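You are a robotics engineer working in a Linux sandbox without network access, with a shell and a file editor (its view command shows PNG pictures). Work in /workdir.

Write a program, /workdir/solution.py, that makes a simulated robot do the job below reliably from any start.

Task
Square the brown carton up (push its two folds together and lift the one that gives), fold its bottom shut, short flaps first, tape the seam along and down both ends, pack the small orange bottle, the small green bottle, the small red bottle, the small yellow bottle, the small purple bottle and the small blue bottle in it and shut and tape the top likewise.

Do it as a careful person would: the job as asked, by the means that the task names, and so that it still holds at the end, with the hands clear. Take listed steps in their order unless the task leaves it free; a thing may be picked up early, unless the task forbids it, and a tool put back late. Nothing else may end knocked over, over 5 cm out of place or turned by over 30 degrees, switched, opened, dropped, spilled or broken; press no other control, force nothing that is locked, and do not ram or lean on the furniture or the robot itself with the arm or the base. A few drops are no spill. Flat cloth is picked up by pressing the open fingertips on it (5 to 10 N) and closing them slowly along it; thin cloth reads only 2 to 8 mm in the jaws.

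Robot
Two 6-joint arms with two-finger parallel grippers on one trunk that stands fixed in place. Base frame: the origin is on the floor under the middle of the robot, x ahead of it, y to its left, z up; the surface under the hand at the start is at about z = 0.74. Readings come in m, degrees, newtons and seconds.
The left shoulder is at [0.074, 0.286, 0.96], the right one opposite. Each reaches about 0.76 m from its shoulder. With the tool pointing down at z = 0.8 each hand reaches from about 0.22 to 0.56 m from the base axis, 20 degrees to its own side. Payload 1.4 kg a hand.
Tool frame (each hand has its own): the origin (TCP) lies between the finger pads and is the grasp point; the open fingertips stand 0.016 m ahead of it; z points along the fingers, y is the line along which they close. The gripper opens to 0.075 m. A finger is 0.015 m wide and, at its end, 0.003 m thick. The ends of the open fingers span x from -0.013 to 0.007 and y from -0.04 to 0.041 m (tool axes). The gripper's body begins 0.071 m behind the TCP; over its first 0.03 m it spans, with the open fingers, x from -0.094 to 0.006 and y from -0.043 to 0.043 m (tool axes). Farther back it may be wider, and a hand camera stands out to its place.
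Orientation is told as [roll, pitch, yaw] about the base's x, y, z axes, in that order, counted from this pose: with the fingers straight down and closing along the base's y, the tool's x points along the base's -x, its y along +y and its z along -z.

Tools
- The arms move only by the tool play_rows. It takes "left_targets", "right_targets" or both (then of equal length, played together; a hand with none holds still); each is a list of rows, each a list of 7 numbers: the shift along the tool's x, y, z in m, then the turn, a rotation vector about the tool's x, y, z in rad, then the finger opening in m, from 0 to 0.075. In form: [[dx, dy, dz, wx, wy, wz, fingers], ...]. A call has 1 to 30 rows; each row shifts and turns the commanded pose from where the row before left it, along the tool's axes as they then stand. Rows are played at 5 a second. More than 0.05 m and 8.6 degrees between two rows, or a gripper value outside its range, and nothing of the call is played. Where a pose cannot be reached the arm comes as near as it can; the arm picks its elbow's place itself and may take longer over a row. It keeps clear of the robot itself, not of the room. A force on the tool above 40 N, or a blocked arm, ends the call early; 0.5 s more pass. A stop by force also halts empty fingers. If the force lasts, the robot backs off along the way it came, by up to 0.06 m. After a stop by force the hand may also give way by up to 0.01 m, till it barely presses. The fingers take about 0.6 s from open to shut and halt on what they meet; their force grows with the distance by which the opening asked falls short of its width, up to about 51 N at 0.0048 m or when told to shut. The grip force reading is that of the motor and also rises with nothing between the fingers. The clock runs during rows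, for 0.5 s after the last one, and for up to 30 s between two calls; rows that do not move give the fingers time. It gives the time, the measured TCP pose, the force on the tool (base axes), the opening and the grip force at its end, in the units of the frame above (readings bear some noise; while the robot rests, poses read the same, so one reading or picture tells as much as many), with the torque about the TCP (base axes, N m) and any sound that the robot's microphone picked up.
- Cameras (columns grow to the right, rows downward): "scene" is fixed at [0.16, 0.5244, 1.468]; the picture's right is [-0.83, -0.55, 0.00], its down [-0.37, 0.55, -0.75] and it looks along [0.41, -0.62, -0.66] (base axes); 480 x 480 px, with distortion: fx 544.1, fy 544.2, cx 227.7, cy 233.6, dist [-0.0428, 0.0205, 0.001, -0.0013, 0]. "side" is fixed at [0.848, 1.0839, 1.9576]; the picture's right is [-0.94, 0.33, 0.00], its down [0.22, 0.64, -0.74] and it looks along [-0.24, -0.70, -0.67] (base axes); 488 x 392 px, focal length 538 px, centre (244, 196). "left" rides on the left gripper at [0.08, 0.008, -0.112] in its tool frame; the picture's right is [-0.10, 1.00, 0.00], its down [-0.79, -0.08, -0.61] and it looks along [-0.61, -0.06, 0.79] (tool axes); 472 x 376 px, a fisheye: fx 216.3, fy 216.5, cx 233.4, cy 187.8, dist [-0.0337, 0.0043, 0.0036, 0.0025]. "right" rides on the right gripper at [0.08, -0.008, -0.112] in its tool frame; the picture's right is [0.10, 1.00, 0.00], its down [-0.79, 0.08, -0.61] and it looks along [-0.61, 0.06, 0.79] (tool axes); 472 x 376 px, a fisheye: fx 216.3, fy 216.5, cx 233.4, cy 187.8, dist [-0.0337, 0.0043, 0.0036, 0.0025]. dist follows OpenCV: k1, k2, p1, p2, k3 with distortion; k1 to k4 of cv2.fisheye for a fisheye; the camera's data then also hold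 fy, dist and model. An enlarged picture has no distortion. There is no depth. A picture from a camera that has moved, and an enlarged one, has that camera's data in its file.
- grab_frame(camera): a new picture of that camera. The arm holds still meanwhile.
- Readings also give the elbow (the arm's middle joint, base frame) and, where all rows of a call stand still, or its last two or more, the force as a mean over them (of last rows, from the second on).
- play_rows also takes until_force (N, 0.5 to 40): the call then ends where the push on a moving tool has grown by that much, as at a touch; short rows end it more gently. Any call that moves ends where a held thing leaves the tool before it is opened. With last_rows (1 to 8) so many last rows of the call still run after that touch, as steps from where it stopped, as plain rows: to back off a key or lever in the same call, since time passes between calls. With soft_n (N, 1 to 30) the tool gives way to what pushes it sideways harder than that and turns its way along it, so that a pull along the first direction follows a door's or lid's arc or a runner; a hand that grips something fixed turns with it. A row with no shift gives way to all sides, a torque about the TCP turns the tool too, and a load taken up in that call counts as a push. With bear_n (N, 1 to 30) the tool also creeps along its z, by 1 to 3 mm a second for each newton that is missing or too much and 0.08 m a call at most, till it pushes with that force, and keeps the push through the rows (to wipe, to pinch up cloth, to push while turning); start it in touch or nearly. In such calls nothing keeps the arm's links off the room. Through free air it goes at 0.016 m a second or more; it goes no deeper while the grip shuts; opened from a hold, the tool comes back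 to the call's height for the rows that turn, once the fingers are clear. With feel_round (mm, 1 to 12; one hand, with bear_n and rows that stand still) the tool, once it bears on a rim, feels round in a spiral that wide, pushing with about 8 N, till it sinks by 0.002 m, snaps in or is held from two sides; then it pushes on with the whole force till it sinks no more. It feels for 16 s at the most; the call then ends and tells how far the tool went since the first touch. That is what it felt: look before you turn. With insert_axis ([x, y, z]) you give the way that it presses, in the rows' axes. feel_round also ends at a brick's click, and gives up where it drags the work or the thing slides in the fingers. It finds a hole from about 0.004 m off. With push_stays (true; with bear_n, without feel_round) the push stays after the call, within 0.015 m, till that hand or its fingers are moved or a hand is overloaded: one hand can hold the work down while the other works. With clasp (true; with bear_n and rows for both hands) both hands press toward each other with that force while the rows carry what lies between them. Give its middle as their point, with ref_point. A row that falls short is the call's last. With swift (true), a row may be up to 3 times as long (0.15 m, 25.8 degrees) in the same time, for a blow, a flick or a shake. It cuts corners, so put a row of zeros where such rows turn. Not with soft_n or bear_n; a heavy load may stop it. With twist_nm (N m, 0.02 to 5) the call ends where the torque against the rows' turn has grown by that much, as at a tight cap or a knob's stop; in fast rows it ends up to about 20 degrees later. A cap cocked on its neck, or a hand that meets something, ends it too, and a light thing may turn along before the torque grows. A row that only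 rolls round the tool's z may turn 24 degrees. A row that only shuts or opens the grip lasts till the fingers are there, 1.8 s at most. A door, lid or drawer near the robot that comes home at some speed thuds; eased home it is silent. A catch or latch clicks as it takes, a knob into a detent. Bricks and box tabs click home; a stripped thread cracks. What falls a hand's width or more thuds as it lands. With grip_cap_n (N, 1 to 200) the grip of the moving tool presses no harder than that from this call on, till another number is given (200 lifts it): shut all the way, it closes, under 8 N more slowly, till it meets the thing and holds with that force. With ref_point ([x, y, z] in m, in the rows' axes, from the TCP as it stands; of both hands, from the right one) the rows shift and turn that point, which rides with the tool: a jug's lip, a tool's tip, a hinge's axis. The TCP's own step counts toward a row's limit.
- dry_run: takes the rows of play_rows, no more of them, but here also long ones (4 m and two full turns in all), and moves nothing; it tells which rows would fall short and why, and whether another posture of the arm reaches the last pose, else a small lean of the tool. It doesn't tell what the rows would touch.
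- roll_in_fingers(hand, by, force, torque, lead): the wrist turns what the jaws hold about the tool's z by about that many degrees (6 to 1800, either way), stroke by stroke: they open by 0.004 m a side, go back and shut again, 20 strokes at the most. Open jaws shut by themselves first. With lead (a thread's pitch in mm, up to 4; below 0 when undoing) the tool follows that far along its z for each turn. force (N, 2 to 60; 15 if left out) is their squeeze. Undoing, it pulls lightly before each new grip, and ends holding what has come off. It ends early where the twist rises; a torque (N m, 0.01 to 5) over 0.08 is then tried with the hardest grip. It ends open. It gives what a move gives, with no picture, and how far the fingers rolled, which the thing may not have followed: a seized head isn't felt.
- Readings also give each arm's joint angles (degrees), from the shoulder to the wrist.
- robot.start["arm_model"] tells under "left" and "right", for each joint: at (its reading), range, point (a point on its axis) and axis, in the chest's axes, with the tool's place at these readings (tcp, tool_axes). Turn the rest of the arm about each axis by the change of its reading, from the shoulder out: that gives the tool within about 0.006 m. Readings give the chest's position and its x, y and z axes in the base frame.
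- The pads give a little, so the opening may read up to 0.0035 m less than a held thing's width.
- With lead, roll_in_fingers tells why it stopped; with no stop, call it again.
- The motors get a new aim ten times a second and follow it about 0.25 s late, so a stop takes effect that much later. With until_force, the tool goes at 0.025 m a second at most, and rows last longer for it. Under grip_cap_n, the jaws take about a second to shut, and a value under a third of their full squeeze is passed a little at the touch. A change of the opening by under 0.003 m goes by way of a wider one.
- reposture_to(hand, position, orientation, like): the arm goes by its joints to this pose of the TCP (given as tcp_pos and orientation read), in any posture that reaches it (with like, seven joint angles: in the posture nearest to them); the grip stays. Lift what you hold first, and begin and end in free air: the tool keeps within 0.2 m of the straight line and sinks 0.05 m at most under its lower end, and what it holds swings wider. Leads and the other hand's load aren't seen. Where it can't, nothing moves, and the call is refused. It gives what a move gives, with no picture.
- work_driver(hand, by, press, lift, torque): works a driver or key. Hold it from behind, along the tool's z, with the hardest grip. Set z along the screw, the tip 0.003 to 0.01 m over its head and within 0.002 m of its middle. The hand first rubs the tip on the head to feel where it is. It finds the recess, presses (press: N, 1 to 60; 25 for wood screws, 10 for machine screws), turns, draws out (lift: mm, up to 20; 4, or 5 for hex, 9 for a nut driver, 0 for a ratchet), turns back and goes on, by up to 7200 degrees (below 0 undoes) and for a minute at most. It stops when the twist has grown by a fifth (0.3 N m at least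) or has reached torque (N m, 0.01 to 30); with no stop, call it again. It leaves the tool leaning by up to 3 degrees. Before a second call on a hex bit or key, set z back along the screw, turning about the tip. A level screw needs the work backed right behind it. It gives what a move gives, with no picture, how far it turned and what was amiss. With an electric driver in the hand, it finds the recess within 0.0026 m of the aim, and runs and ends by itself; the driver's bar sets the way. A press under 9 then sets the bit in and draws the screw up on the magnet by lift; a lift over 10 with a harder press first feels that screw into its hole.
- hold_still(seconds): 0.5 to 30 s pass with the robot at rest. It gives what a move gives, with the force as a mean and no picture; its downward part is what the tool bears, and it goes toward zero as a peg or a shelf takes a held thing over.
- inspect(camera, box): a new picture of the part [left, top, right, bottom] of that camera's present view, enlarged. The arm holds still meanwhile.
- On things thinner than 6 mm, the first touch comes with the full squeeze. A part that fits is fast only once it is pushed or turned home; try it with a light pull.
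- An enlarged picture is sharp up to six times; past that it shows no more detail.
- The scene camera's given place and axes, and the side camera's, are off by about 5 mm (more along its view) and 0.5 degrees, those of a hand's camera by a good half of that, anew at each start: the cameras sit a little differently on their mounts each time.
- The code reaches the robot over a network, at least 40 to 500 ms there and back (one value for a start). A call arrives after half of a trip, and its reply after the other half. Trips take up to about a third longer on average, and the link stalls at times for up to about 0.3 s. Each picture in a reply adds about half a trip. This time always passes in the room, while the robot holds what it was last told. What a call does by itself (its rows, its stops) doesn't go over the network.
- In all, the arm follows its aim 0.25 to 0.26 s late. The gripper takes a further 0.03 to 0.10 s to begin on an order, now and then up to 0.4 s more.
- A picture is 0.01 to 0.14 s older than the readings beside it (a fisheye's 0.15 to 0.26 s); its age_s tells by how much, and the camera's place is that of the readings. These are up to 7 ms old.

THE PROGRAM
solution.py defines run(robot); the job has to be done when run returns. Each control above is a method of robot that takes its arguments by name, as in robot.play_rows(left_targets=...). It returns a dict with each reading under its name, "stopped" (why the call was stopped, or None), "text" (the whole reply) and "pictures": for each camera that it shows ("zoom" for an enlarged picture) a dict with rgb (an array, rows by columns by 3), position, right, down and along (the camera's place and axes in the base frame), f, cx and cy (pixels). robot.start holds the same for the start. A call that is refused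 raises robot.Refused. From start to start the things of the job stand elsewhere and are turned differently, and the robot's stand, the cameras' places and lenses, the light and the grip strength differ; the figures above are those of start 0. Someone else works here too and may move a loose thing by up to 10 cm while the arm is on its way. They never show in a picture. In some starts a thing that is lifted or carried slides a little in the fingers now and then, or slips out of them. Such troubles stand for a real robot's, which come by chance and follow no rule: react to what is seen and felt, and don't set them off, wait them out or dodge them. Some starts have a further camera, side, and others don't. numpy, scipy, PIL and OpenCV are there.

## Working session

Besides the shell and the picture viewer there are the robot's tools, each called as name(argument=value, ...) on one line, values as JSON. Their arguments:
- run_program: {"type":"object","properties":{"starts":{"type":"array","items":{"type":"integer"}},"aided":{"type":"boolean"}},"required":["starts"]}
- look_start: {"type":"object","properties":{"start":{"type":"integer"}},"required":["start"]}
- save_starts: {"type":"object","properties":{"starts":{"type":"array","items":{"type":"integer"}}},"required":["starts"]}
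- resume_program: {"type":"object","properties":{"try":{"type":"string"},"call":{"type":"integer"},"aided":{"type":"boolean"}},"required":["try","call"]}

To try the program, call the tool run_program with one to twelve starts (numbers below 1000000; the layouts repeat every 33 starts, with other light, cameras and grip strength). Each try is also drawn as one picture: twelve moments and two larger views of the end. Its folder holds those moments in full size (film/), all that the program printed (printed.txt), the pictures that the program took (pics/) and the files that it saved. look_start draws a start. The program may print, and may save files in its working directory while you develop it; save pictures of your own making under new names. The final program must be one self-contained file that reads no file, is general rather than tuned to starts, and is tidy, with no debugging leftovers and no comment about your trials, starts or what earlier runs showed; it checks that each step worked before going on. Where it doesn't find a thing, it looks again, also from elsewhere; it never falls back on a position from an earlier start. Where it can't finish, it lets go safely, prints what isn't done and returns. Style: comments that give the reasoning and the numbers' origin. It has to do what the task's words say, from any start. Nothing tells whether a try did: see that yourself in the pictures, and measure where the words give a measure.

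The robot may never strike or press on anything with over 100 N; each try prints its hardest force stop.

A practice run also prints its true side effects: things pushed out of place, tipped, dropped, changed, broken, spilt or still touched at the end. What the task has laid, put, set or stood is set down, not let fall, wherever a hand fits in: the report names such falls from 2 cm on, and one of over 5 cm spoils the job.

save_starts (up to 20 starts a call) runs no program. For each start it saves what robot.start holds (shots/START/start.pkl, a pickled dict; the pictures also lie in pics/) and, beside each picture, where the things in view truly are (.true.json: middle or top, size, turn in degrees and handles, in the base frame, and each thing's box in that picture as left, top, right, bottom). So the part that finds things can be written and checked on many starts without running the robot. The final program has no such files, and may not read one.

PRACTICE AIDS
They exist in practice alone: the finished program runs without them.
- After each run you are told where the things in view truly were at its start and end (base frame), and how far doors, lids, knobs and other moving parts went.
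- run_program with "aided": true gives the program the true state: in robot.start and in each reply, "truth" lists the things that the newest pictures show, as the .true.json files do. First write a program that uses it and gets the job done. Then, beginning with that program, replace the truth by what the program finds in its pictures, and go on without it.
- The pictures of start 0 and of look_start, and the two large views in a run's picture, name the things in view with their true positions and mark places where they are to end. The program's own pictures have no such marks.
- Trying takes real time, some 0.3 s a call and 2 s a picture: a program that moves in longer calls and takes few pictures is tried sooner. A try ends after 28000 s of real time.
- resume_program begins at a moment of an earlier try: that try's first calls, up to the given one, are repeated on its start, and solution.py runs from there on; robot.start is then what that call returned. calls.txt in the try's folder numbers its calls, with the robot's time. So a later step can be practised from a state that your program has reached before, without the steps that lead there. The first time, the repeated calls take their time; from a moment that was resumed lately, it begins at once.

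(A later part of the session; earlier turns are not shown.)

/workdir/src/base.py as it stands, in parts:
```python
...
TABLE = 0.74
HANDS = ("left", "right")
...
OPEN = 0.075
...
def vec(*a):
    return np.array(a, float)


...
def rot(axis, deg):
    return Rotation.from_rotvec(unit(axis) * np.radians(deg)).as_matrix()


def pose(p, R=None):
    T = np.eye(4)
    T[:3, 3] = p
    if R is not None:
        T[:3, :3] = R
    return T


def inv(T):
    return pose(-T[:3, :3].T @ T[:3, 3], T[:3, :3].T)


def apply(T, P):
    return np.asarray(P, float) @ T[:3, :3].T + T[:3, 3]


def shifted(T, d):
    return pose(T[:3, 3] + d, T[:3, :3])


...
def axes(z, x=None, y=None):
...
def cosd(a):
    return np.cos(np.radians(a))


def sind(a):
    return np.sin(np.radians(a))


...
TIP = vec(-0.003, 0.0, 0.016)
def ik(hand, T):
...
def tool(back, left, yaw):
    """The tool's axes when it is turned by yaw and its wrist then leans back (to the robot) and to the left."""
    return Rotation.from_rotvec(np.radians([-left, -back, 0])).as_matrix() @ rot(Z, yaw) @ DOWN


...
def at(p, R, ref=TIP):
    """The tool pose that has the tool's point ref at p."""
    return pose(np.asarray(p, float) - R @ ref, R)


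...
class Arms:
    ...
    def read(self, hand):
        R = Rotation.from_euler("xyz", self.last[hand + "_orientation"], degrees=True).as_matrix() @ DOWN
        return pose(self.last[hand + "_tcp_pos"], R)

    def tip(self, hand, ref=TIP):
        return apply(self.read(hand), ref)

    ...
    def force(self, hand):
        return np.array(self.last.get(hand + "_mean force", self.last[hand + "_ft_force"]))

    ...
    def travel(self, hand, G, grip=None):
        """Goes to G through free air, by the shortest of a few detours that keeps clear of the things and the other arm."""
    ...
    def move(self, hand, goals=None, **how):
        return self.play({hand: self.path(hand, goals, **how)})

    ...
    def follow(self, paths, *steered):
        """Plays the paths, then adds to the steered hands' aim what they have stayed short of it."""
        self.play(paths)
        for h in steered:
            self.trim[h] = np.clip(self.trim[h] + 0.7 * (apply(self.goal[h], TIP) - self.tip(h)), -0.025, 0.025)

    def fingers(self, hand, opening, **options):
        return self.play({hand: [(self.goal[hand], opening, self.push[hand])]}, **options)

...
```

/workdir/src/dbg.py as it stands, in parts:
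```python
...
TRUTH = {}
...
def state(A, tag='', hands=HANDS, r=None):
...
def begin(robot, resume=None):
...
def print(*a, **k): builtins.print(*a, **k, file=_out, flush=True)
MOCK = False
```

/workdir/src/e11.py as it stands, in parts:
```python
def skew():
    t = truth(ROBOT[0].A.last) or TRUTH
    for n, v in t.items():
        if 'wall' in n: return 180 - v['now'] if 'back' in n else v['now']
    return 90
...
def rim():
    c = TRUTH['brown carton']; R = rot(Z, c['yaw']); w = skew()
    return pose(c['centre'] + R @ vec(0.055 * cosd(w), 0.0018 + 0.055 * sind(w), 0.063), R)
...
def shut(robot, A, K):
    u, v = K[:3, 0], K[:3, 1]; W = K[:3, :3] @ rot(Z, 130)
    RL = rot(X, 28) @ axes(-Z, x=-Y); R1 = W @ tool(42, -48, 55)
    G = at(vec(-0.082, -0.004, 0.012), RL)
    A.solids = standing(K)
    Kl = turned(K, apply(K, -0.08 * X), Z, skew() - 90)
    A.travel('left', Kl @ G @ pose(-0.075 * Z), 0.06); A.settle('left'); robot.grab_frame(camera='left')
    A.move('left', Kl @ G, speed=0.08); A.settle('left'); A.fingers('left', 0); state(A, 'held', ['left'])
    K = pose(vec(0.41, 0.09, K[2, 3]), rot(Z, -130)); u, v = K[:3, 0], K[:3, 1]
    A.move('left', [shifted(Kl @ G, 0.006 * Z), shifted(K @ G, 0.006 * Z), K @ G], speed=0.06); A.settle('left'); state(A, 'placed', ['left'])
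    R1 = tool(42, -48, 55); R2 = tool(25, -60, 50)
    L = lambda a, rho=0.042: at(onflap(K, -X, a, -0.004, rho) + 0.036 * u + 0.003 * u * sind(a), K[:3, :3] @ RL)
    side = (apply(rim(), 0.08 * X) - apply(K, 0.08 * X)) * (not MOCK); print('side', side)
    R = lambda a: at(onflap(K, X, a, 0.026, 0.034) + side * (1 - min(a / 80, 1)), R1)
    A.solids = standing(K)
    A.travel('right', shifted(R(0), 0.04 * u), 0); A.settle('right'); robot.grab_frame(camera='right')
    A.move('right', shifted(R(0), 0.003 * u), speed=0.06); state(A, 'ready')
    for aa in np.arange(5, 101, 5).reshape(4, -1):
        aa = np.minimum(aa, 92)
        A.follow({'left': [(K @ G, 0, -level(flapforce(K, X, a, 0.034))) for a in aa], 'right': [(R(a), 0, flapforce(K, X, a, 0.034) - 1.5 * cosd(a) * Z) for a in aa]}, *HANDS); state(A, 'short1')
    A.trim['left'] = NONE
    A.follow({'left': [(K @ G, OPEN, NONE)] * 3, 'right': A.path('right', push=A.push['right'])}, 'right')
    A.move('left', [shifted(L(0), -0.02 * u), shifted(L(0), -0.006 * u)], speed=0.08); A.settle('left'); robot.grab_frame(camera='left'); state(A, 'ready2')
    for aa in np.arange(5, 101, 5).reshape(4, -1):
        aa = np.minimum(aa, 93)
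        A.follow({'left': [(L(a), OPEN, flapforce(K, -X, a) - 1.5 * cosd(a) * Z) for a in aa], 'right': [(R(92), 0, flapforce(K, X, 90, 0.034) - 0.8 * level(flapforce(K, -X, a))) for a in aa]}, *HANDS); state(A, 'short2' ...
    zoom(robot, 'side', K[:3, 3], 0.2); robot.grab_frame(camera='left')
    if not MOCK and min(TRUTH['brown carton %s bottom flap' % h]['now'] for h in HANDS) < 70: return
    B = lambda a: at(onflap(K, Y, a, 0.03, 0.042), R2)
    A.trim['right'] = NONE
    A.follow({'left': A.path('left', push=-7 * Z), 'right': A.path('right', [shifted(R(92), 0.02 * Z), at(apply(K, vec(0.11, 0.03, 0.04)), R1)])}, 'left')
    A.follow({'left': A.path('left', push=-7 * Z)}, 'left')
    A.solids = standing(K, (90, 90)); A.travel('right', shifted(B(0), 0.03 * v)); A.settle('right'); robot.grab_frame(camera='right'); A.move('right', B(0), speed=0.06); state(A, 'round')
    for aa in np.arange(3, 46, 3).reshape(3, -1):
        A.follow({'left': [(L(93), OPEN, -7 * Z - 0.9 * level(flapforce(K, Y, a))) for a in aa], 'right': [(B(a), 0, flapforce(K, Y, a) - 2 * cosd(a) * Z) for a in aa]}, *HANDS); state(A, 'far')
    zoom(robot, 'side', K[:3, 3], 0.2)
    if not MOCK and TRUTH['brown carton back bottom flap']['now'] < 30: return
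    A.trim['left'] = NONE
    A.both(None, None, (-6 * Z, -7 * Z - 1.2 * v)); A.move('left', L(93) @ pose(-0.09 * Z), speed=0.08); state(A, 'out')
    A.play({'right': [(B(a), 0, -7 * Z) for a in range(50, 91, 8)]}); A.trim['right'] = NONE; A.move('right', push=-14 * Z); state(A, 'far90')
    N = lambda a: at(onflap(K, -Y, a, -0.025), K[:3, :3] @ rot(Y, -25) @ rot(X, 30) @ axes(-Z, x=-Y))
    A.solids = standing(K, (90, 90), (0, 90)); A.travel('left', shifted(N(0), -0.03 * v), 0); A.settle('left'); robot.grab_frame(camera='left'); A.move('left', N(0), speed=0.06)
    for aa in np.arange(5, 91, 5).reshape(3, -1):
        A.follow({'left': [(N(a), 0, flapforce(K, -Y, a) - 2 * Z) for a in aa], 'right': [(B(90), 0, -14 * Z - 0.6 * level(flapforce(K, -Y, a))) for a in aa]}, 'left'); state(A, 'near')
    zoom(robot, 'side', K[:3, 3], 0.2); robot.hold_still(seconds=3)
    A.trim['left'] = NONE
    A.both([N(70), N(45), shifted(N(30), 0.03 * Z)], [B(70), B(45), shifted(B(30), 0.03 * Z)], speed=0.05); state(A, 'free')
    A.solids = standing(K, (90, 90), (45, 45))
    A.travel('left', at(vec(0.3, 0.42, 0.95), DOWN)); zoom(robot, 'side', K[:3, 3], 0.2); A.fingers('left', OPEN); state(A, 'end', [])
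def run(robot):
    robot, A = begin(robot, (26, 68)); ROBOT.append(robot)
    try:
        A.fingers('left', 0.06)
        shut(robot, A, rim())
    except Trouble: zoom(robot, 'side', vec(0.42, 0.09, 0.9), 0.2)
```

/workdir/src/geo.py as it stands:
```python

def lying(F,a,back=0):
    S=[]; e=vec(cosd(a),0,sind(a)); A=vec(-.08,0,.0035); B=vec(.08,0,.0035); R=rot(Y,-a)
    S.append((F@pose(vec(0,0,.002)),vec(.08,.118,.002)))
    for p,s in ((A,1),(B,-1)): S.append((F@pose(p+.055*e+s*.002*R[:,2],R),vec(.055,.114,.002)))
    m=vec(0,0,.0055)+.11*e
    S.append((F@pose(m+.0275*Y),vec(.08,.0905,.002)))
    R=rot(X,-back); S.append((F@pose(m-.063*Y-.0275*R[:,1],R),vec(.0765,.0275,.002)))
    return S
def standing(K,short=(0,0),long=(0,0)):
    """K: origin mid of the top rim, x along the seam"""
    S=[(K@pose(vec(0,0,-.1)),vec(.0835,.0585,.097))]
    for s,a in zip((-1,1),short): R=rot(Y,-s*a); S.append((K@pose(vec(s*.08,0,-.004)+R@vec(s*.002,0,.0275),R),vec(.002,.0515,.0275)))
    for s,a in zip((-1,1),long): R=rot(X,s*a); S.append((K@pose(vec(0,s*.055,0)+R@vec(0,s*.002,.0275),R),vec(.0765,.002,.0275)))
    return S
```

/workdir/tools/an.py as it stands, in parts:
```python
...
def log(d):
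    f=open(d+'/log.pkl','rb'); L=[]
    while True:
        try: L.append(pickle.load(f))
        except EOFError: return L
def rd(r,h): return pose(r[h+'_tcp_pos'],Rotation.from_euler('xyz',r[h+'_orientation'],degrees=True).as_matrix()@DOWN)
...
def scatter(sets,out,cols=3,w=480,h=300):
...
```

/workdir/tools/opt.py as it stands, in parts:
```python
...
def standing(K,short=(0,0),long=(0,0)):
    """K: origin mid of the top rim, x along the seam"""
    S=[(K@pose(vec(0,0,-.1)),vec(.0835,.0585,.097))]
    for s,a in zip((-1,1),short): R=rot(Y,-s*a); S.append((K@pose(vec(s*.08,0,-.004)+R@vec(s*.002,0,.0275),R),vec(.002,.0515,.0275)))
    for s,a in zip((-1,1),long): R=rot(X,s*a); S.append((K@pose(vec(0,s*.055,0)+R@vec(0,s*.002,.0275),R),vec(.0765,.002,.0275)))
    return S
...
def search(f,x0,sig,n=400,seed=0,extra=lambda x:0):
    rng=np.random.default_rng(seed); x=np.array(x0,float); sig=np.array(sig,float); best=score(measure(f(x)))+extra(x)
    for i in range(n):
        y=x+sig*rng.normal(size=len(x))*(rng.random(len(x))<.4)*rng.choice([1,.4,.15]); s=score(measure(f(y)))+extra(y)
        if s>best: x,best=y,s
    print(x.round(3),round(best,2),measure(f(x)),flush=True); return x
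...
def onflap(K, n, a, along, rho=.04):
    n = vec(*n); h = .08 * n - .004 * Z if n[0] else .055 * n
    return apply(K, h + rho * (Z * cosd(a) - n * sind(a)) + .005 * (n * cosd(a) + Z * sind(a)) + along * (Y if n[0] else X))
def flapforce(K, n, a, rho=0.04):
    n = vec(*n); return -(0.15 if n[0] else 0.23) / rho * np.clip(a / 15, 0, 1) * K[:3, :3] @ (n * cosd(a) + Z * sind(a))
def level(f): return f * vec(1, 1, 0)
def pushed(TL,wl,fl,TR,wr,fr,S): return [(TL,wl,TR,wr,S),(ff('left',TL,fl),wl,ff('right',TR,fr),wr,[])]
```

View /workdir/v/lay.png

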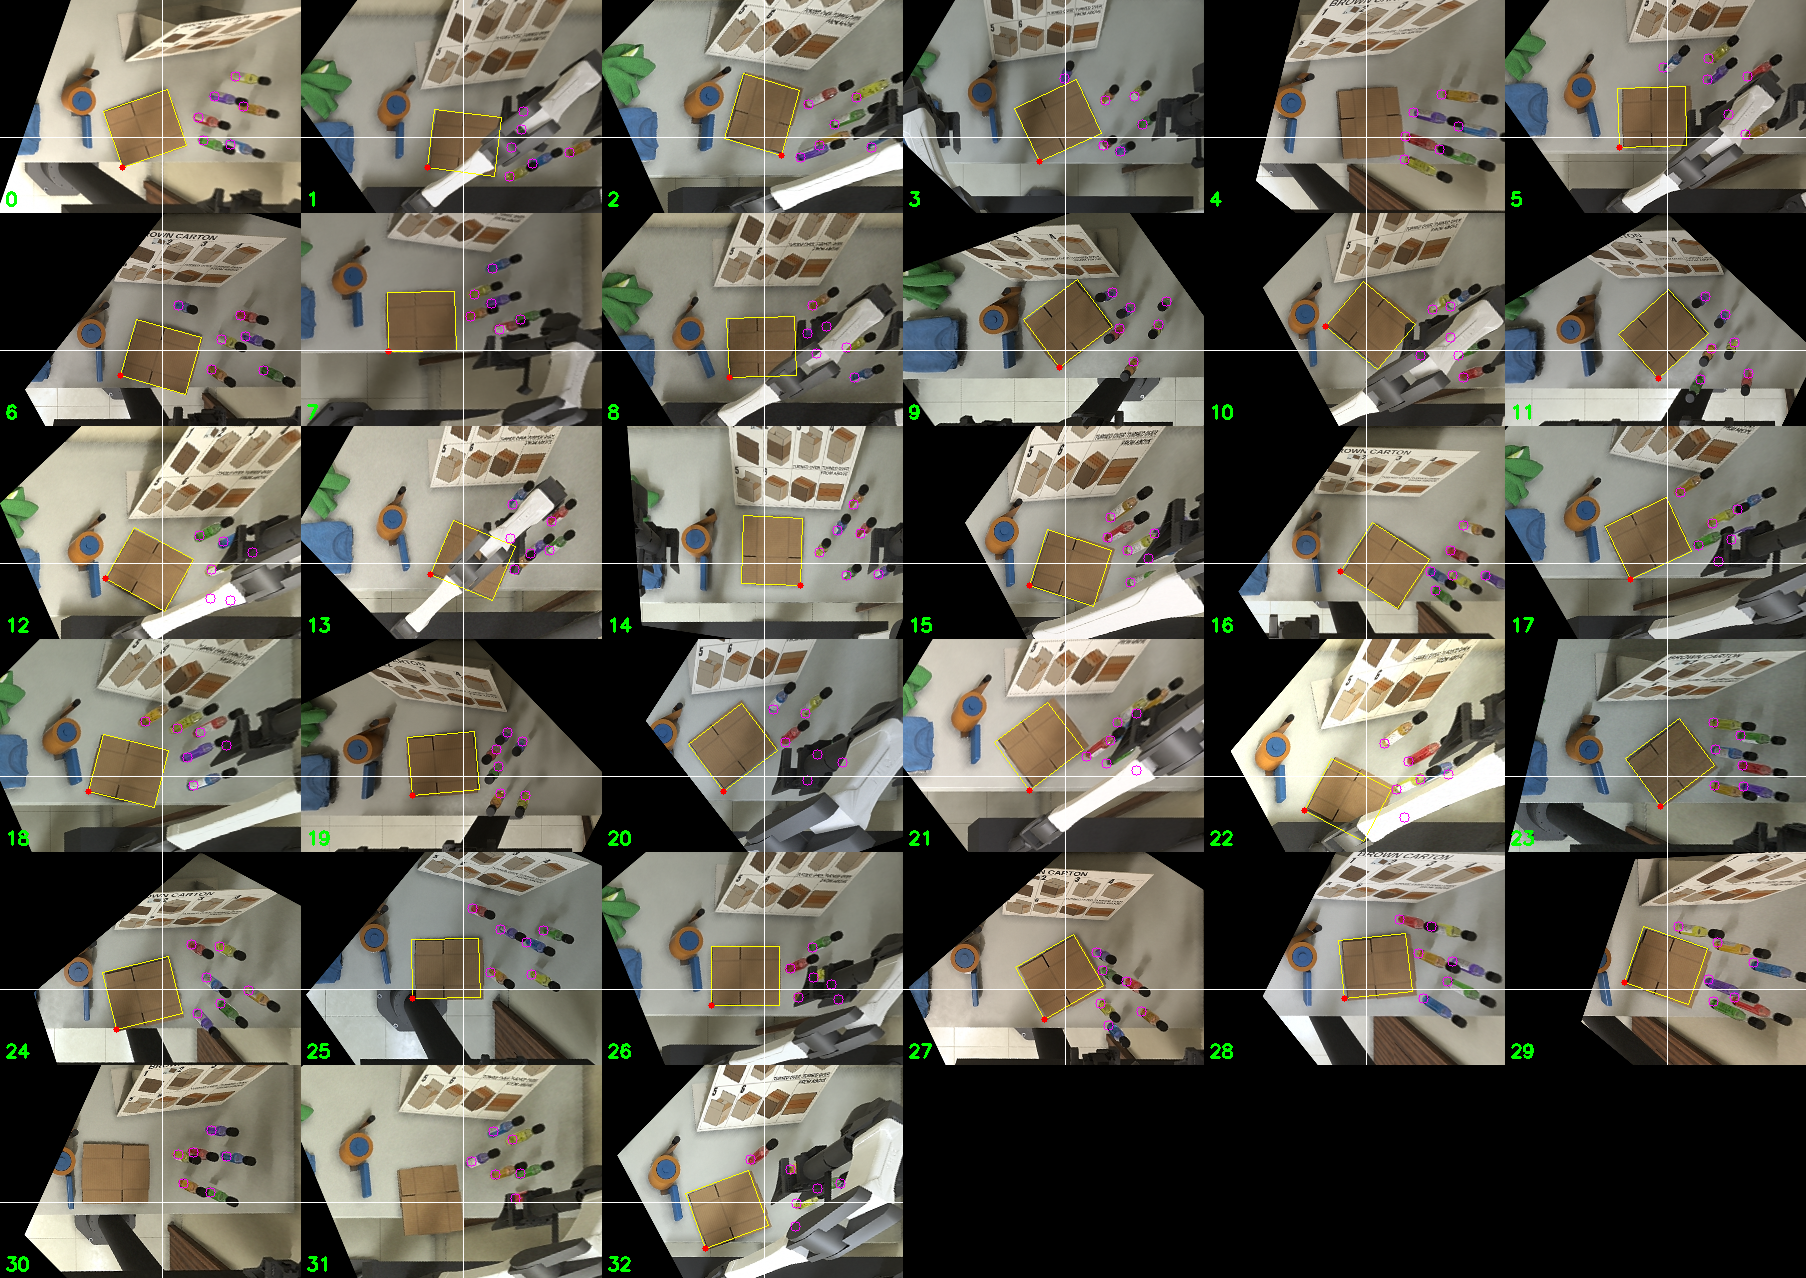

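```bash
cd /workdir/tools && cat > t.py <<'E'
from opt import *
def Ks(yaw): return [pose(vec(*p),rot(Z,yaw)) for p in ((.40,.09,.921),(.49,.09,.921),(.40,.06,.87))]
def far(yaw):
  def f(x):
    fr=[]
    for K in Ks(yaw):
      L=at(apply(K,vec(0,-.004,0)),K[:3,:3]@rot(X,28)@axes(-Z,x=-Y))
      for a in (8,45):
        F=flapforce(K,Y,max(a,15))*1.1
        fr+=pushed(L,OPEN,-7*Z-level(F),at(onflap(K,Y,a,0),tool(*x[:3])),0,F-2*Z,standing(K,(90,90),(0,a)))
    return fr
  return f
def short(yaw):
  def f(x):
    fr=[]
    for K in Ks(yaw):
      L=at(apply(K,vec(0,-.004,0)),K[:3,:3]@rot(X,28)@axes(-Z,x=-Y)); R=lambda a: at(onflap(K,X,a,.028,.034),tool(*x[:3]))
      fr+=[(None,0,R(0),0,standing(K))]+pushed(L,OPEN,-4*Z,R(92),0,-5*Z,standing(K,(90,90)))
    return fr
  return f
yaw=float(sys.argv[1]); print(yaw)
pen=lambda x:-.02*max(0,np.hypot(x[0],x[1])-50)
search(far(yaw),[10,-55,30],[8,8,20],150,extra=pen); search(short(yaw),[45,-35,40],[8,8,20],150,extra=pen)
E
(python3 t.py -135; python3 t.py -165) > /tmp/a & python3 t.py -150; python3 t.py -180; wait; cat /tmp/a
```

```text
-150.0
[ -1.061 -50.093 -43.205] 0.87 {'lj': (38.5, 6), 'lc': (16.2, 0), 'rj': (22.8, 4), 'rc': (34.8, 0), 'aa': (24.6, 3)}
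[ 55.963 -33.879  61.852] 0.52 {'rj': (27.5, 6), 'rc': (16.8, 7), 'lj': (36.9, 5), 'lc': (16.2, 1), 'aa': (25.2, 7)}
-180.0
[ 11.955 -50.93  -49.263] 0.95 {'lj': (18.8, 4), 'lc': (16.2, 0), 'rj': (24.6, 2), 'rc': (39.0, 0), 'aa': (32.1, 7)}
[58.748 -3.815 75.706] 0.62 {'rj': (33.7, 0), 'rc': (17.5, 7), 'lj': (18.1, 5), 'lc': (16.2, 1), 'aa': (24.7, 1)}
-135.0
[  0.218 -54.718 -35.298] 0.48 {'lj': (43.8, 4), 'lc': (16.2, 0), 'rj': (20.3, 4), 'rc': (27.9, 8), 'aa': (15.5, 11)}
[ 44.58  -47.328  77.25 ] 0.52 {'rj': (24.3, 6), 'rc': (16.3, 7), 'lj': (42.0, 5), 'lc': (16.2, 1), 'aa': (25.1, 7)}
-165.0
[ -5.636 -54.384 -42.108] 1.01 {'lj': (30.1, 6), 'lc': (16.2, 0), 'rj': (27.4, 5), 'rc': (37.4, 10), 'aa': (34.0, 5)}
[ 48.04  -16.873 117.747] 0.85 {'rj': (43.6, 4), 'rc': (17.0, 7), 'lj': (28.9, 5), 'lc': (16.2, 1), 'aa': (26.7, 1)}
```

```bash
cd /workdir && sed -i 's/R1 = tool(42, -48, 55); R2 = tool(25, -60, 50)/R1 = tool(49, -21, 105); R2 = tool(0, -52, -40)/; s/onflap(K, Y, a, 0.03, 0.042)/onflap(K, Y, a, 0.0, 0.04)/; s/rot(Z, -130)); u, v/rot(Z, -160)); u, v/; s/onflap(K, -Y, a, -0.025), K\[:3, :3\] @ rot(Y, -25) @ rot(X, 30)/onflap(K, -Y, a, -0.012), K[:3, :3] @ rot(X, 45)/' src/e11.py && tools/mk base.py dbg.py geo.py e11.py && cd tools && python3 mock.py 26
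```

```text
side [ 0. -0.  0.]
mock 26 ok 72 s 116 calls
```

resume_program(try="026_start26", call=68, aided=true)

```text
start 26: the program ran to its end; ended at 158 s after 36 calls; force stops 0; side effects: order carton right is still touched; order carton back bottom is still touched; order carton front bottom is still touched; picture: runs/027_start26/film.png
truly, at the start (base frame, m): brown carton middle [0.453, 0.131, 0.742], turned -90.0 degrees; small orange bottle middle [0.37, -0.137, 0.793], turned -54.0 degrees; brown carton inside top [0.397, 0.131, 0.798], turned -90.0 degrees; small green bottle middle [0.567, -0.192, 0.793], turned -57.0 degrees; small red bottle middle [0.482, -0.103, 0.793], turned -4.0 degrees; small yellow bottle middle [0.449, -0.196, 0.793], turned 25.0 degrees; small purple bottle middle [0.359, -0.297, 0.793], turned -174.0 degrees; small blue bottle middle [0.421, -0.268, 0.793], turned 178.0 degrees; brown carton back bottom flap middle [0.363, 0.021, 0.749], turned to 0.0 degrees (shut 90.0, open 0.0); brown carton front bottom flap middle [0.363, 0.131, 0.742], turned to 0.0 degrees (shut 90.0, open 0.0); brown carton left bottom flap middle [0.366, 0.156, 0.748], turned to 0.0 degrees (shut 90.0, open 0.0); brown carton back wall middle [0.454, 0.021, 0.749], turned to 178.0 degrees (shut 90.0, open 0.0); brown carton left wall middle [0.453, 0.156, 0.748], turned to 2.0 degrees (shut 90.0, open 0.0); brown carton back top flap middle [0.545, 0.022, 0.749], turned to 0.0 degrees (shut 90.0, open 0.0); brown carton left top flap middle [0.54, 0.157, 0.748], turned to 0.0 degrees (shut 90.0, open 0.0); brown carton front top flap middle [0.544, 0.131, 0.742], turned to 0.0 degrees (shut 90.0, open 0.0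)
truly, at the end (base frame, m): brown carton middle [0.386, 0.137, 0.862], turned -103.0 degrees; small orange bottle middle [0.37, -0.137, 0.793], turned -54.0 degrees; brown carton inside top [0.437, 0.122, 0.922], turned -103.0 degrees; small green bottle middle [0.567, -0.192, 0.793], turned -57.0 degrees; small red bottle middle [0.483, -0.102, 0.793], turned -4.0 degrees; small yellow bottle middle [0.449, -0.196, 0.793], turned 25.0 degrees; small purple bottle middle [0.359, -0.297, 0.793], turned -174.0 degrees; small blue bottle middle [0.421, -0.268, 0.793], turned 178.0 degrees; brown carton right wall middle [0.393, 0.009, 0.858], turned to 41.0 degrees (shut 90.0, open 0.0); brown carton left bottom flap middle [0.427, 0.163, 0.953], turned to 1.5 degrees (shut 90.0, open 0.0); brown carton front bottom flap middle [0.374, 0.135, 0.951], turned to -12.5 degrees (shut 90.0, open 0.0); brown carton right bottom flap middle [0.384, 0.005, 0.944], turned to -5.8 degrees (shut 90.0, open 0.0); brown carton back bottom flap middle [0.443, 0.033, 0.951], turned to -20.1 degrees (shut 90.0, open 0.0); brown carton back wall middle [0.44, 0.039, 0.862], turned to 139.0 degrees (shut 90.0, open 0.0); brown carton left wall middle [0.433, 0.167, 0.866], turned to 41.0 degrees (shut 90.0, open 0.0); brown carton right top flap middle [0.399, 0.013, 0.771], turned to 0.8 degrees (shut 90.0, open 0.0)
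truly, parts that move: brown carton back bottom flap turns from 90 (shut) to 0 (open) degrees: 0 at the start, -53.1 to 8.7 on the way, -20.1 at the end; brown carton front bottom flap turns from 90 (shut) to 0 (open) degrees: 0 at the start, -12.5 to 2 on the way, -12.5 at the end; brown carton left bottom flap turns from 90 (shut) to 0 (open) degrees: 0 at the start, -3.9 to 3.1 on the way, 1.5 at the end; brown carton back wall turns from 90 (shut) to 0 (open) degrees: 178 at the start, 97.6 to 178 on the way, 139 at the end; brown carton left wall turns from 90 (shut) to 0 (open) degrees: 2 at the start, 2 to 82.4 on the way, 41 at the end; brown carton back top flap turns from 90 (shut) to 0 (open) degrees: 0 at the start, -0.3 to 1.3 on the way, -0.3 at the end; brown carton left top flap turns from 90 (shut) to 0 (open) degrees: 0 at the start, 0 to 1.4 on the way, 1.3 at the end; brown carton front top flap turns from 90 (shut) to 0 (open) degrees: 0 at the start, 0 to 0 on the way, 0 at the end
```

```bash
cd /workdir && cat $(tools/last 1)/out.txt; ls $(tools/last 1)/pics | tail -12; tools/show 9 3 400
```

```text
held #79 | l e(0 -1 1; -0 -0 -0) F(0.5 -0.1 -0.1) w2.6 | C [0.353, 0.131, 0.859] y-121 t90 bB-9 W79 rB-6
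placed #83 | l e(-1 3 -2; 0 1 0) F(-3.2 1.9 2.7) w2.5 | C [0.39, 0.151, 0.86] y-150 t90 bB-9 W79 rB-6
side [ 0.0046 -0.0052  0.002 ]
ready #88 | l e(-1 2 -2; 0 1 -0) F(-2.4 1.7 2.5) w2.5 | r e(-2 -1 -4; -1 1 0) F(-0.4 -1.7 -0.8) w0.0 | C [0.39, 0.151, 0.86] y-150 t90 bB-9 W79 rB-6
short1 #89 | l e(-6 -0 -2; -0 2 -0) F(0.8 2.1 2.9) w2.6 | r e(-4 -3 -17; -2 3 1) F(-3.0 -2.8 -0.4) w0.0 | C [0.4, 0.133, 0.858] y-135 t90 bB-9 W64 lB-3 rB-6
short1 #90 | l e(-4 -2 -3; -0 3 -1) F(-1.1 2.4 1.3) w2.6 | r e(-4 -2 -12; -3 4 1) F(-2.7 -3.4 -0.5) w0.0 | C [0.409, 0.123, 0.859] y-126 t90 bB-9 W55 lB-3 rB-6
short1 #91 | l e(1 -0 -3; -0 3 -0) F(-1.9 1.9 2.6) w2.5 | r e(-3 -8 -0; -5 4 1) F(-2.8 -2.6 4.6) w0.0 | C [0.414, 0.122, 0.86] y-125 t91 bB-9 W53 lB-2 rB-6
short1 #92 | l e(2 2 -2; -0 2 -0) F(-1.6 1.3 -0.2) w2.5 | r e(-0 -10 5; -5 2 -1) F(-3.3 -3.8 7.3) w0.0 | C [0.419, 0.122, 0.858] y-123 t90 bB-9 W52 lB-4 rB-6
ready2 #97 | l e(1 -0 -1; -0 -0 0) F(0.0 0.2 -0.8) w75.0 | r e(-4 -2 -22; -7 6 1) F(-1.3 -1.8 0.1) w0.0 | C [0.403, 0.133, 0.862] y-119 t89 bB-9 W68 lB3 rB-6
short2 #98 | l e(-7 12 -12; 2 3 2) F(4.6 1.9 4.5) w75.0 | r e(-1 -1 -19; -7 6 1) F(-3.9 -3.5 0.7) w0.0 | C [0.384, 0.143, 0.859] y-103 t89 bB-9 W49 fB-3 lB2 rB-6
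short2 #99 | l e(6 7 -0; 2 1 3) F(4.6 3.6 5.9) w75.0 | r e(-3 -5 -21; -8 6 0) F(-4.3 -4.1 1.4) w0.0 | C [0.384, 0.139, 0.861] y-103 t88 bB-11 W48 fB-3 rB-6
short2 #100 | l e(13 5 13; 2 -2 4) F(4.1 4.7 9.2) w75.0 | r e(-3 -6 -23; -9 7 0) F(-5.2 -5.2 0.9) w0.0 | C [0.384, 0.137, 0.862] y-103 t87 bB-12 W45 fB-8 rB-6
short2 #101 | l e(18 -2 19; 1 -5 5) F(3.8 5.7 17.8) w74.9 | r e(-4 -6 -25; -9 7 1) F(-5.1 -4.5 1.0) w0.0 | C [0.386, 0.137, 0.862] y-103 t87 bB-20 W41 fB-12 rB-6
101_left.json
101_left.png
116_right.json
116_right.png
128_left.json
128_left.png
133_side.json
133_side.png
134_zoom.json
134_zoom.png
136_left.json
136_left.png
```

View /workdir/v/a.png

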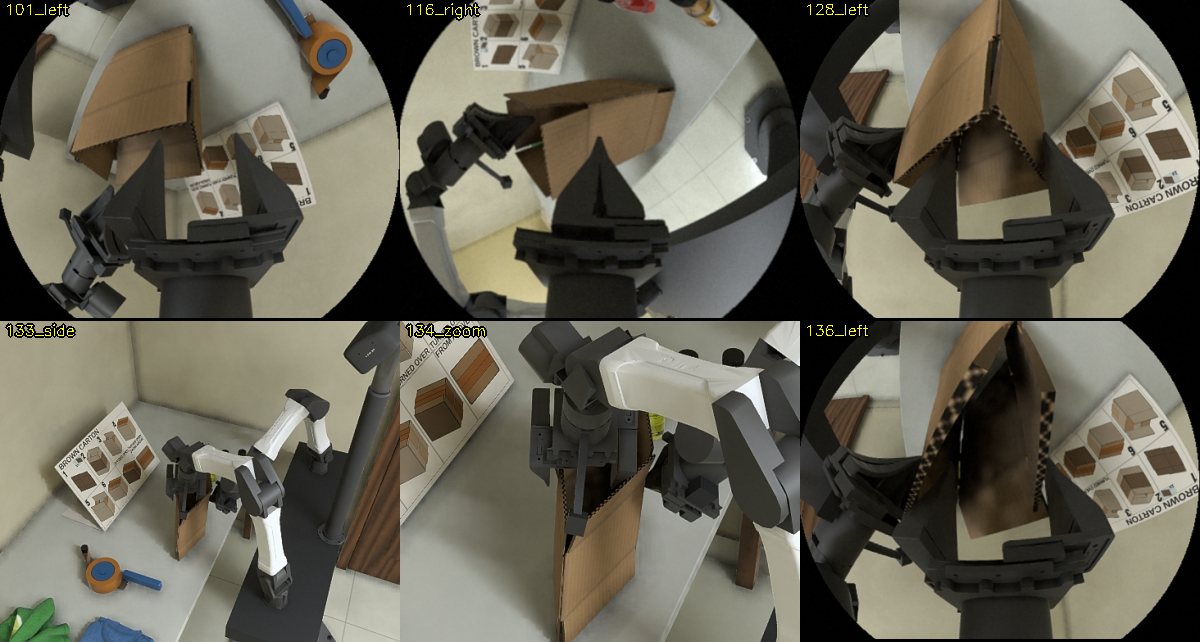

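```bash
cd /workdir
cat > src/e12.py <<'E'

def run(robot):
    robot, A = begin(robot)
    c = TRUTH['brown carton']; F = pose(vec(*c['centre'][:2], TABLE), rot(Z, c['yaw']))
    P = at(apply(F, vec(-0.05, 0, 0.009)), tool(15, 15, -20))
    A.travel('left', shifted(P, 0.03 * Z), OPEN); A.move('left', P, push=-22 * Z, speed=0.04)
    p = apply(F, vec(0.11, 0, 0.009))
    for lean, yaw in ((10, 0), (20, 90), (37, 90), (55, 90), (40, 45), (30, 0), (48, 0), (35, 135)):
        T = at(p, tool(lean, 0, yaw))
        A.travel('right', shifted(T, 0.02 * Z), 0); A.move('right', T, push=-4 * Z, speed=0.04)
        out = []
        for d in (0.06, -0.06):
            A.move('right', shifted(T, d * Y), push=-4 * Z, speed=0.05)
            out.append((A.force('right').round(1), ((A.tip('right') - p) * 1000).round()))
        print(lean, yaw, *out[0], *out[1], TRUTH['brown carton']['centre'], TRUTH['brown carton']['yaw'])
        A.move('right', [shifted(T, -0.02 * Y), shifted(T, 0.03 * Z)])
E
tools/mk base.py dbg.py geo.py e12.py && cd tools && python3 mock.py 26
```

```text
   limit right [ 43.  85. -10.  74.  97.  43.]
   limit right [43. 85.  6. 74. 97. 42.]
10 0 [0 0 0] [ 0. 60.  0.] [0 0 0] [  0. -60.   0.] [0.453, 0.131, 0.742] -90.0
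   call 10: arms -26 mm apart
   call 11: arms -12 mm apart
20 90 [0 0 0] [ 0. 60.  0.] [0 0 0] [  0. -60.   0.] [0.453, 0.131, 0.742] -90.0
   call 15: arms -0 mm apart
37 90 [0 0 0] [ 0. 60.  0.] [0 0 0] [  0. -60.   0.] [0.453, 0.131, 0.742] -90.0
55 90 [0 0 0] [ 0. 60.  0.] [0 0 0] [  0. -60.   0.] [0.453, 0.131, 0.742] -90.0
   call 25: arms 1 mm apart
40 45 [0 0 0] [ 0. 60.  0.] [0 0 0] [  0. -60.   0.] [0.453, 0.131, 0.742] -90.0
30 0 [0 0 0] [ 0. 60.  0.] [0 0 0] [  0. -60.   0.] [0.453, 0.131, 0.742] -90.0
48 0 [0 0 0] [ 0. 60.  0.] [0 0 0] [  0. -60.   0.] [0.453, 0.131, 0.742] -90.0
   call 40: arms 6 mm apart
35 135 [0 0 0] [ 0. 60.  0.] [0 0 0] [  0. -60.   0.] [0.453, 0.131, 0.742] -90.0
mock 26 ok 93 s 42 calls
```

```bash
cd /workdir && python3 - <<'E'
s=open('src/e12.py').read()
s=s.replace("'left'","'L'").replace("'right'","'left'").replace("'L'","'right'").replace("vec(-0.05, 0, 0.009)), tool(15, 15, -20)","vec(0.165, -0.02, 0.009)), tool(12, -22, 62)").replace("vec(0.11, 0, 0.009)","vec(-0.03, 0, 0.009)").replace("tool(lean, 0, yaw)","tool(lean, 0, -yaw)").replace("(35, 135)","(35, 125)")
open('src/e12.py','w').write(s)
E
tools/mk base.py dbg.py geo.py e12.py && cd tools && python3 mock.py 26 | grep -v "\[0 0 0\]"
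```

```text
mock 26 ok 92 s 42 calls
```

run_program(starts=[26], aided=true)

```text
start 26: the program ran to its end; ended at 90 s after 42 calls; force stops 0; side effects: order carton back bottom is still touched; picture: runs/028_start26/film.png
truly, at the start (base frame, m): brown carton middle [0.453, 0.131, 0.742], turned -90.0 degrees; small orange bottle middle [0.37, -0.137, 0.793], turned -54.0 degrees; brown carton inside top [0.397, 0.131, 0.798], turned -90.0 degrees; small green bottle middle [0.567, -0.192, 0.793], turned -57.0 degrees; small red bottle middle [0.482, -0.103, 0.793], turned -4.0 degrees; small yellow bottle middle [0.449, -0.196, 0.793], turned 25.0 degrees; small purple bottle middle [0.359, -0.297, 0.793], turned -174.0 degrees; small blue bottle middle [0.421, -0.268, 0.793], turned 178.0 degrees; brown carton back bottom flap middle [0.363, 0.021, 0.749], turned to 0.0 degrees (shut 90.0, open 0.0); brown carton front bottom flap middle [0.363, 0.131, 0.742], turned to 0.0 degrees (shut 90.0, open 0.0); brown carton left bottom flap middle [0.366, 0.156, 0.748], turned to 0.0 degrees (shut 90.0, open 0.0); brown carton back wall middle [0.454, 0.021, 0.749], turned to 178.0 degrees (shut 90.0, open 0.0); brown carton left wall middle [0.453, 0.156, 0.748], turned to 2.0 degrees (shut 90.0, open 0.0); brown carton back top flap middle [0.545, 0.022, 0.749], turned to 0.0 degrees (shut 90.0, open 0.0); brown carton left top flap middle [0.54, 0.157, 0.748], turned to 0.0 degrees (shut 90.0, open 0.0); brown carton front top flap middle [0.544, 0.131, 0.742], turned to 0.0 degrees (shut 90.0, open 0.0)
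truly, at the end (base frame, m): brown carton middle [0.454, 0.13, 0.745], turned -91.0 degrees; small orange bottle middle [0.37, -0.137, 0.793], turned -54.0 degrees; brown carton inside top [0.398, 0.128, 0.801], turned -91.0 degrees; small green bottle middle [0.567, -0.192, 0.793], turned -57.0 degrees; small red bottle middle [0.572, -0.119, 0.761], turned 114.0 degrees; small yellow bottle middle [0.449, -0.196, 0.793], turned 25.0 degrees; small purple bottle middle [0.359, -0.297, 0.793], turned -174.0 degrees; small blue bottle middle [0.421, -0.268, 0.793], turned 178.0 degrees; brown carton left wall middle [0.455, 0.154, 0.751], turned to 2.0 degrees (shut 90.0, open 0.0); brown carton right wall middle [0.452, -0.006, 0.742], turned to 2.0 degrees (shut 90.0, open 0.0); brown carton left bottom flap middle [0.368, 0.156, 0.752], turned to -0.5 degrees (shut 90.0, open 0.0); brown carton back wall middle [0.453, 0.019, 0.748], turned to 178.0 degrees (shut 90.0, open 0.0); brown carton left top flap middle [0.542, 0.153, 0.751], turned to 0.0 degrees (shut 90.0, open 0.0); brown carton back bottom flap middle [0.362, 0.021, 0.748], turned to 0.5 degrees (shut 90.0, open 0.0); brown carton front bottom flap middle [0.364, 0.131, 0.745], turned to 1.0 degrees (shut 90.0, open 0.0); brown carton front top flap middle [0.545, 0.128, 0.745], turned to 0.0 degrees (shut 90.0, open 0.0)
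truly, parts that move: brown carton back bottom flap turns from 90 (shut) to 0 (open) degrees: 0 at the start, -2.2 to 0.5 on the way, 0.5 at the end; brown carton front bottom flap turns from 90 (shut) to 0 (open) degrees: 0 at the start, 0 to 1.1 on the way, 1 at the end; brown carton left bottom flap turns from 90 (shut) to 0 (open) degrees: 0 at the start, -0.5 to 0 on the way, -0.5 at the end; brown carton back wall turns from 90 (shut) to 0 (open) degrees: 178 at the start, 178 to 178 on the way, 178 at the end; brown carton left wall turns from 90 (shut) to 0 (open) degrees: 2 at the start, 2 to 2 on the way, 2 at the end; brown carton back top flap turns from 90 (shut) to 0 (open) degrees: 0 at the start, 0 to 0.6 on the way, 0.5 at the end; brown carton left top flap turns from 90 (shut) to 0 (open) degrees: 0 at the start, 0 to 0 on the way, 0 at the end; brown carton front top flap turns from 90 (shut) to 0 (open) degrees: 0 at the start, 0 to 0 on the way, 0 at the end
```

```bash
cd /workdir && cat $(tools/last 1)/out.txt
```

```text
10 0 [ 0.6 -5.6  7. ] [-0. 27.  6.] [-1.6  5.1  8. ] [ -4. -22.   4.] [0.451, 0.132, 0.745] -89.0
20 90 [-1.  -5.2  4.5] [ 4. 22.  9.] [-1.5  4.5  7. ] [ -0. -22.   6.] [0.451, 0.132, 0.745] -89.0
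37 90 [-3.1 -5.5  7.9] [11. 25. 12.] [-1.5  5.4  8. ] [  5. -22.   9.] [0.452, 0.132, 0.744] -90.0
55 90 [ 0.  -2.3  7. ] [10. 49. 12.] [-0.4  1.6  6.7] [  9. -56.  11.] [0.453, 0.132, 0.745] -90.0
40 45 [-0.3 -4.9  6.5] [10. 17. 16.] [-0.8  4.4  6.4] [  7. -19.  11.] [0.454, 0.131, 0.744] -90.0
30 0 [-2.4 -7.1  9.5] [ 2. 13. 14.] [-1.5  8.6 11.8] [ 4. -3. 11.] [0.454, 0.131, 0.744] -90.0
48 0 [-2.9  0.1  9. ] [ 4. 56.  7.] [ 3.3 20.1  8.2] [ 3. 42.  4.] [0.456, 0.13, 0.744] -91.0
35 125 [-1.7 -5.8  6.9] [12. 23. 13.] [-0.2  5.6  7.8] [  6. -28.  11.] [0.455, 0.129, 0.745] -91.0
```

```bash
cd /workdir
python3 - <<'E'
s=open('src/e11.py').read()
a=s.index("    Kl = turned"); b=s.index("    K = pose(vec(0.41")
s=s[:a]+s[b:]
a=s.index("    A.move('left', [shifted(Kl @ G"); b=s.index("    R1 = tool(49")
s=s[:a]+s[b:]
s=s.replace("R1 = tool(49, -21, 105)","R1 = tool(58, -26, 40)").replace("flapforce(K, X, a, 0.034) - 1.5 * cosd(a) * Z","flapforce(K, X, a, 0.038)").replace("0.026, 0.034) + side","0.026, 0.038) + side").replace("(26, 68)","(27, 83)").replace("A.fingers('left', 0.06)","robot.grab_frame(camera='side'); A.fingers('left', 0)")
s=s.replace("K[2, 3]), rot(Z, -160)","0.921), rot(Z, -160)").replace("0.034)","0.038)")
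s=s.replace("state(A, 'short1')\n","state(A, 'short1')\n        if not MOCK and skew() < 70: return\n")
s=s.replace("side = (apply(rim(), 0.08 * X) - apply(K, 0.08 * X)) * (not MOCK)","side = level(apply(rim(), 0.08 * X) - apply(K, 0.08 * X)) * (not MOCK)")
open('src/e11.py','w').write(s)
E
tools/mk base.py dbg.py geo.py e11.py && cd tools && python3 mock.py 26; python3 -c "
from an import *
R=rot(Z,-150);w=79
K=pose(vec(.39,.151,.86)+R@vec(.055*cosd(w),.0018+.055*sind(w),.063),R); print(apply(K,[[.08,0,0],[-.08,0,0]]), apply(pose(vec(.41,.09,.92),rot(Z,-160)),[[.08,0,0],[-.08,0,0]]))"
```

```text
side [ 0. -0.  0.]
mock 26 ok 62 s 126 calls
[[0.34  0.057 0.923]
 [0.478 0.137 0.923]] [[0.335 0.063 0.92 ]
 [0.485 0.117 0.92 ]]
```

```bash
cd /workdir/tools && cat > tr.py <<'E'
"""tr.py run first last: per-call trace"""
from an import *
for l in log(glob.glob('../runs/%03d_*'%int(sys.argv[1]))[0] if sys.argv[1].isdigit() else '../runs/'+sys.argv[1]):
    r=l['reply']; t={x['name']:x for x in r.get('truth',[])}
    if int(sys.argv[2])<=l['n']<=int(sys.argv[3]) and 'left_tcp_pos' in r:
        c=t.get(sys.argv[5] if len(sys.argv)>5 else 'brown carton',{})
        print(l['n'],r['time_s'],c.get('centre'),c.get('yaw'),c.get('tilt'),*['%s%.0f'%(''.join(a[0] for a in n.split()[2:4]),v['now']) for n,v in t.items() if 'flap' in n and abs(v['now'])>2],*['| %s %s w%.0f'%(apply(rd(r,h),TIP),r[h+'_ft_force'],1000*r[h+'_grip_width']) for h in HANDS if len(sys.argv)<5 or h[0] in sys.argv[4]])
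E
python3 tr.py 27 69 83 l
```

```text
69 113.7 [0.364, 0.116, 0.858] -120.0 90 rb-6 bb-8 | [0.328 0.332 0.945] [-0.9, 0.2, -0.5] w60
70 116.4 [0.364, 0.116, 0.858] -120.0 90 rb-6 bb-8 | [0.412 0.18  0.986] [0.9, 1.6, -1.2] w60
71 117.4 [0.364, 0.116, 0.858] -120.0 90 rb-6 bb-8 | [0.422 0.175 0.993] [0.0, 0.5, 0.5] w60
72 118.3 [0.364, 0.116, 0.858] -120.0 90 rb-6 bb-8 | [0.42  0.174 0.997] [0.9, -0.4, -1.5] w60
73 119.2 [0.364, 0.116, 0.858] -120.0 90 rb-6 bb-8 | [0.418 0.175 1.   ] [-0.2, 0.7, 0.0] w60
75 121.3 [0.358, 0.119, 0.858] -114.0 90 rb-6 bb-9 | [0.44  0.158 0.923] [0.4, -0.1, -0.1] w60
76 122.2 [0.358, 0.119, 0.858] -114.0 90 rb-6 bb-9 | [0.445 0.152 0.926] [0.1, -0.6, 0.1] w60
77 123.5 [0.358, 0.119, 0.858] -114.0 90 rb-6 bb-9 | [0.449 0.153 0.931] [0.1, -0.6, 0.0] w60
78 124.4 [0.358, 0.119, 0.858] -114.0 90 rb-6 bb-9 | [0.447 0.151 0.934] [0.9, -0.2, -0.1] w60
79 125.7 [0.353, 0.131, 0.859] -121.0 90 rb-6 bb-9 | [0.446 0.152 0.934] [0.2, -0.1, 0.7] w3
80 127.9 [0.391, 0.15, 0.86] -148.0 90 bb-9 rb-6 | [0.485 0.126 0.931] [-1.5, 0.2, 2.2] w2
81 128.8 [0.39, 0.151, 0.86] -149.0 90 bb-9 rb-6 | [0.484 0.125 0.931] [-1.7, 0.4, 2.3] w2
82 129.7 [0.39, 0.152, 0.86] -150.0 90 bb-9 rb-6 | [0.484 0.125 0.931] [-2.9, 1.6, 2.0] w2
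83 130.7 [0.39, 0.151, 0.86] -150.0 90 bb-9 rb-6 | [0.484 0.125 0.93 ] [-3.2, 1.9, 2.7] w2
```

```bash
cd /workdir/tools && cat > t2.py <<'E'
from an import *
D=[]
for r in range(17,29):
    if r==25: continue
    L=log(glob.glob('../runs/%03d_*'%r)[0]); prev=None
    for l in L:
        if l['name']!='play_rows' or not l.get('arms'): continue
        for h in HANDS:
            rows=l['args'].get(h+'_targets')
            if rows and np.linalg.norm(l['arms']['push'][h])==0 and np.linalg.norm(l['reply'][h+'_ft_force'])<2.5 and prev and not l['reply']['stopped']:
                T=l['arms']['cmd'][h]; r_=np.array(rows[-1]); P=T@inv(pose(r_[:3],Rotation.from_rotvec(r_[3:6]).as_matrix()))
                D.append((ik(h,T)-ik(h,P),ik(h,rd(l['reply'],h))-ik(h,T),np.full(6,len(rows)),ik(h,T)-ik(h,rd(prev,h))))
        prev=l['reply']
D=np.array(D); a=D[D[:,2,0]>1]; b=D[D[:,2,0]==1]
scatter([('j%d'%(j+1),[(a[:,0,j],a[:,1,j])]) for j in range(6)]+[('s%d'%(j+1),[(b[:,3,j],b[:,3,j]+b[:,1,j])]) for j in range(6)],'../v/a.png',w=420,h=220)
E
python3 t2.py
```

```text
(no output)
```

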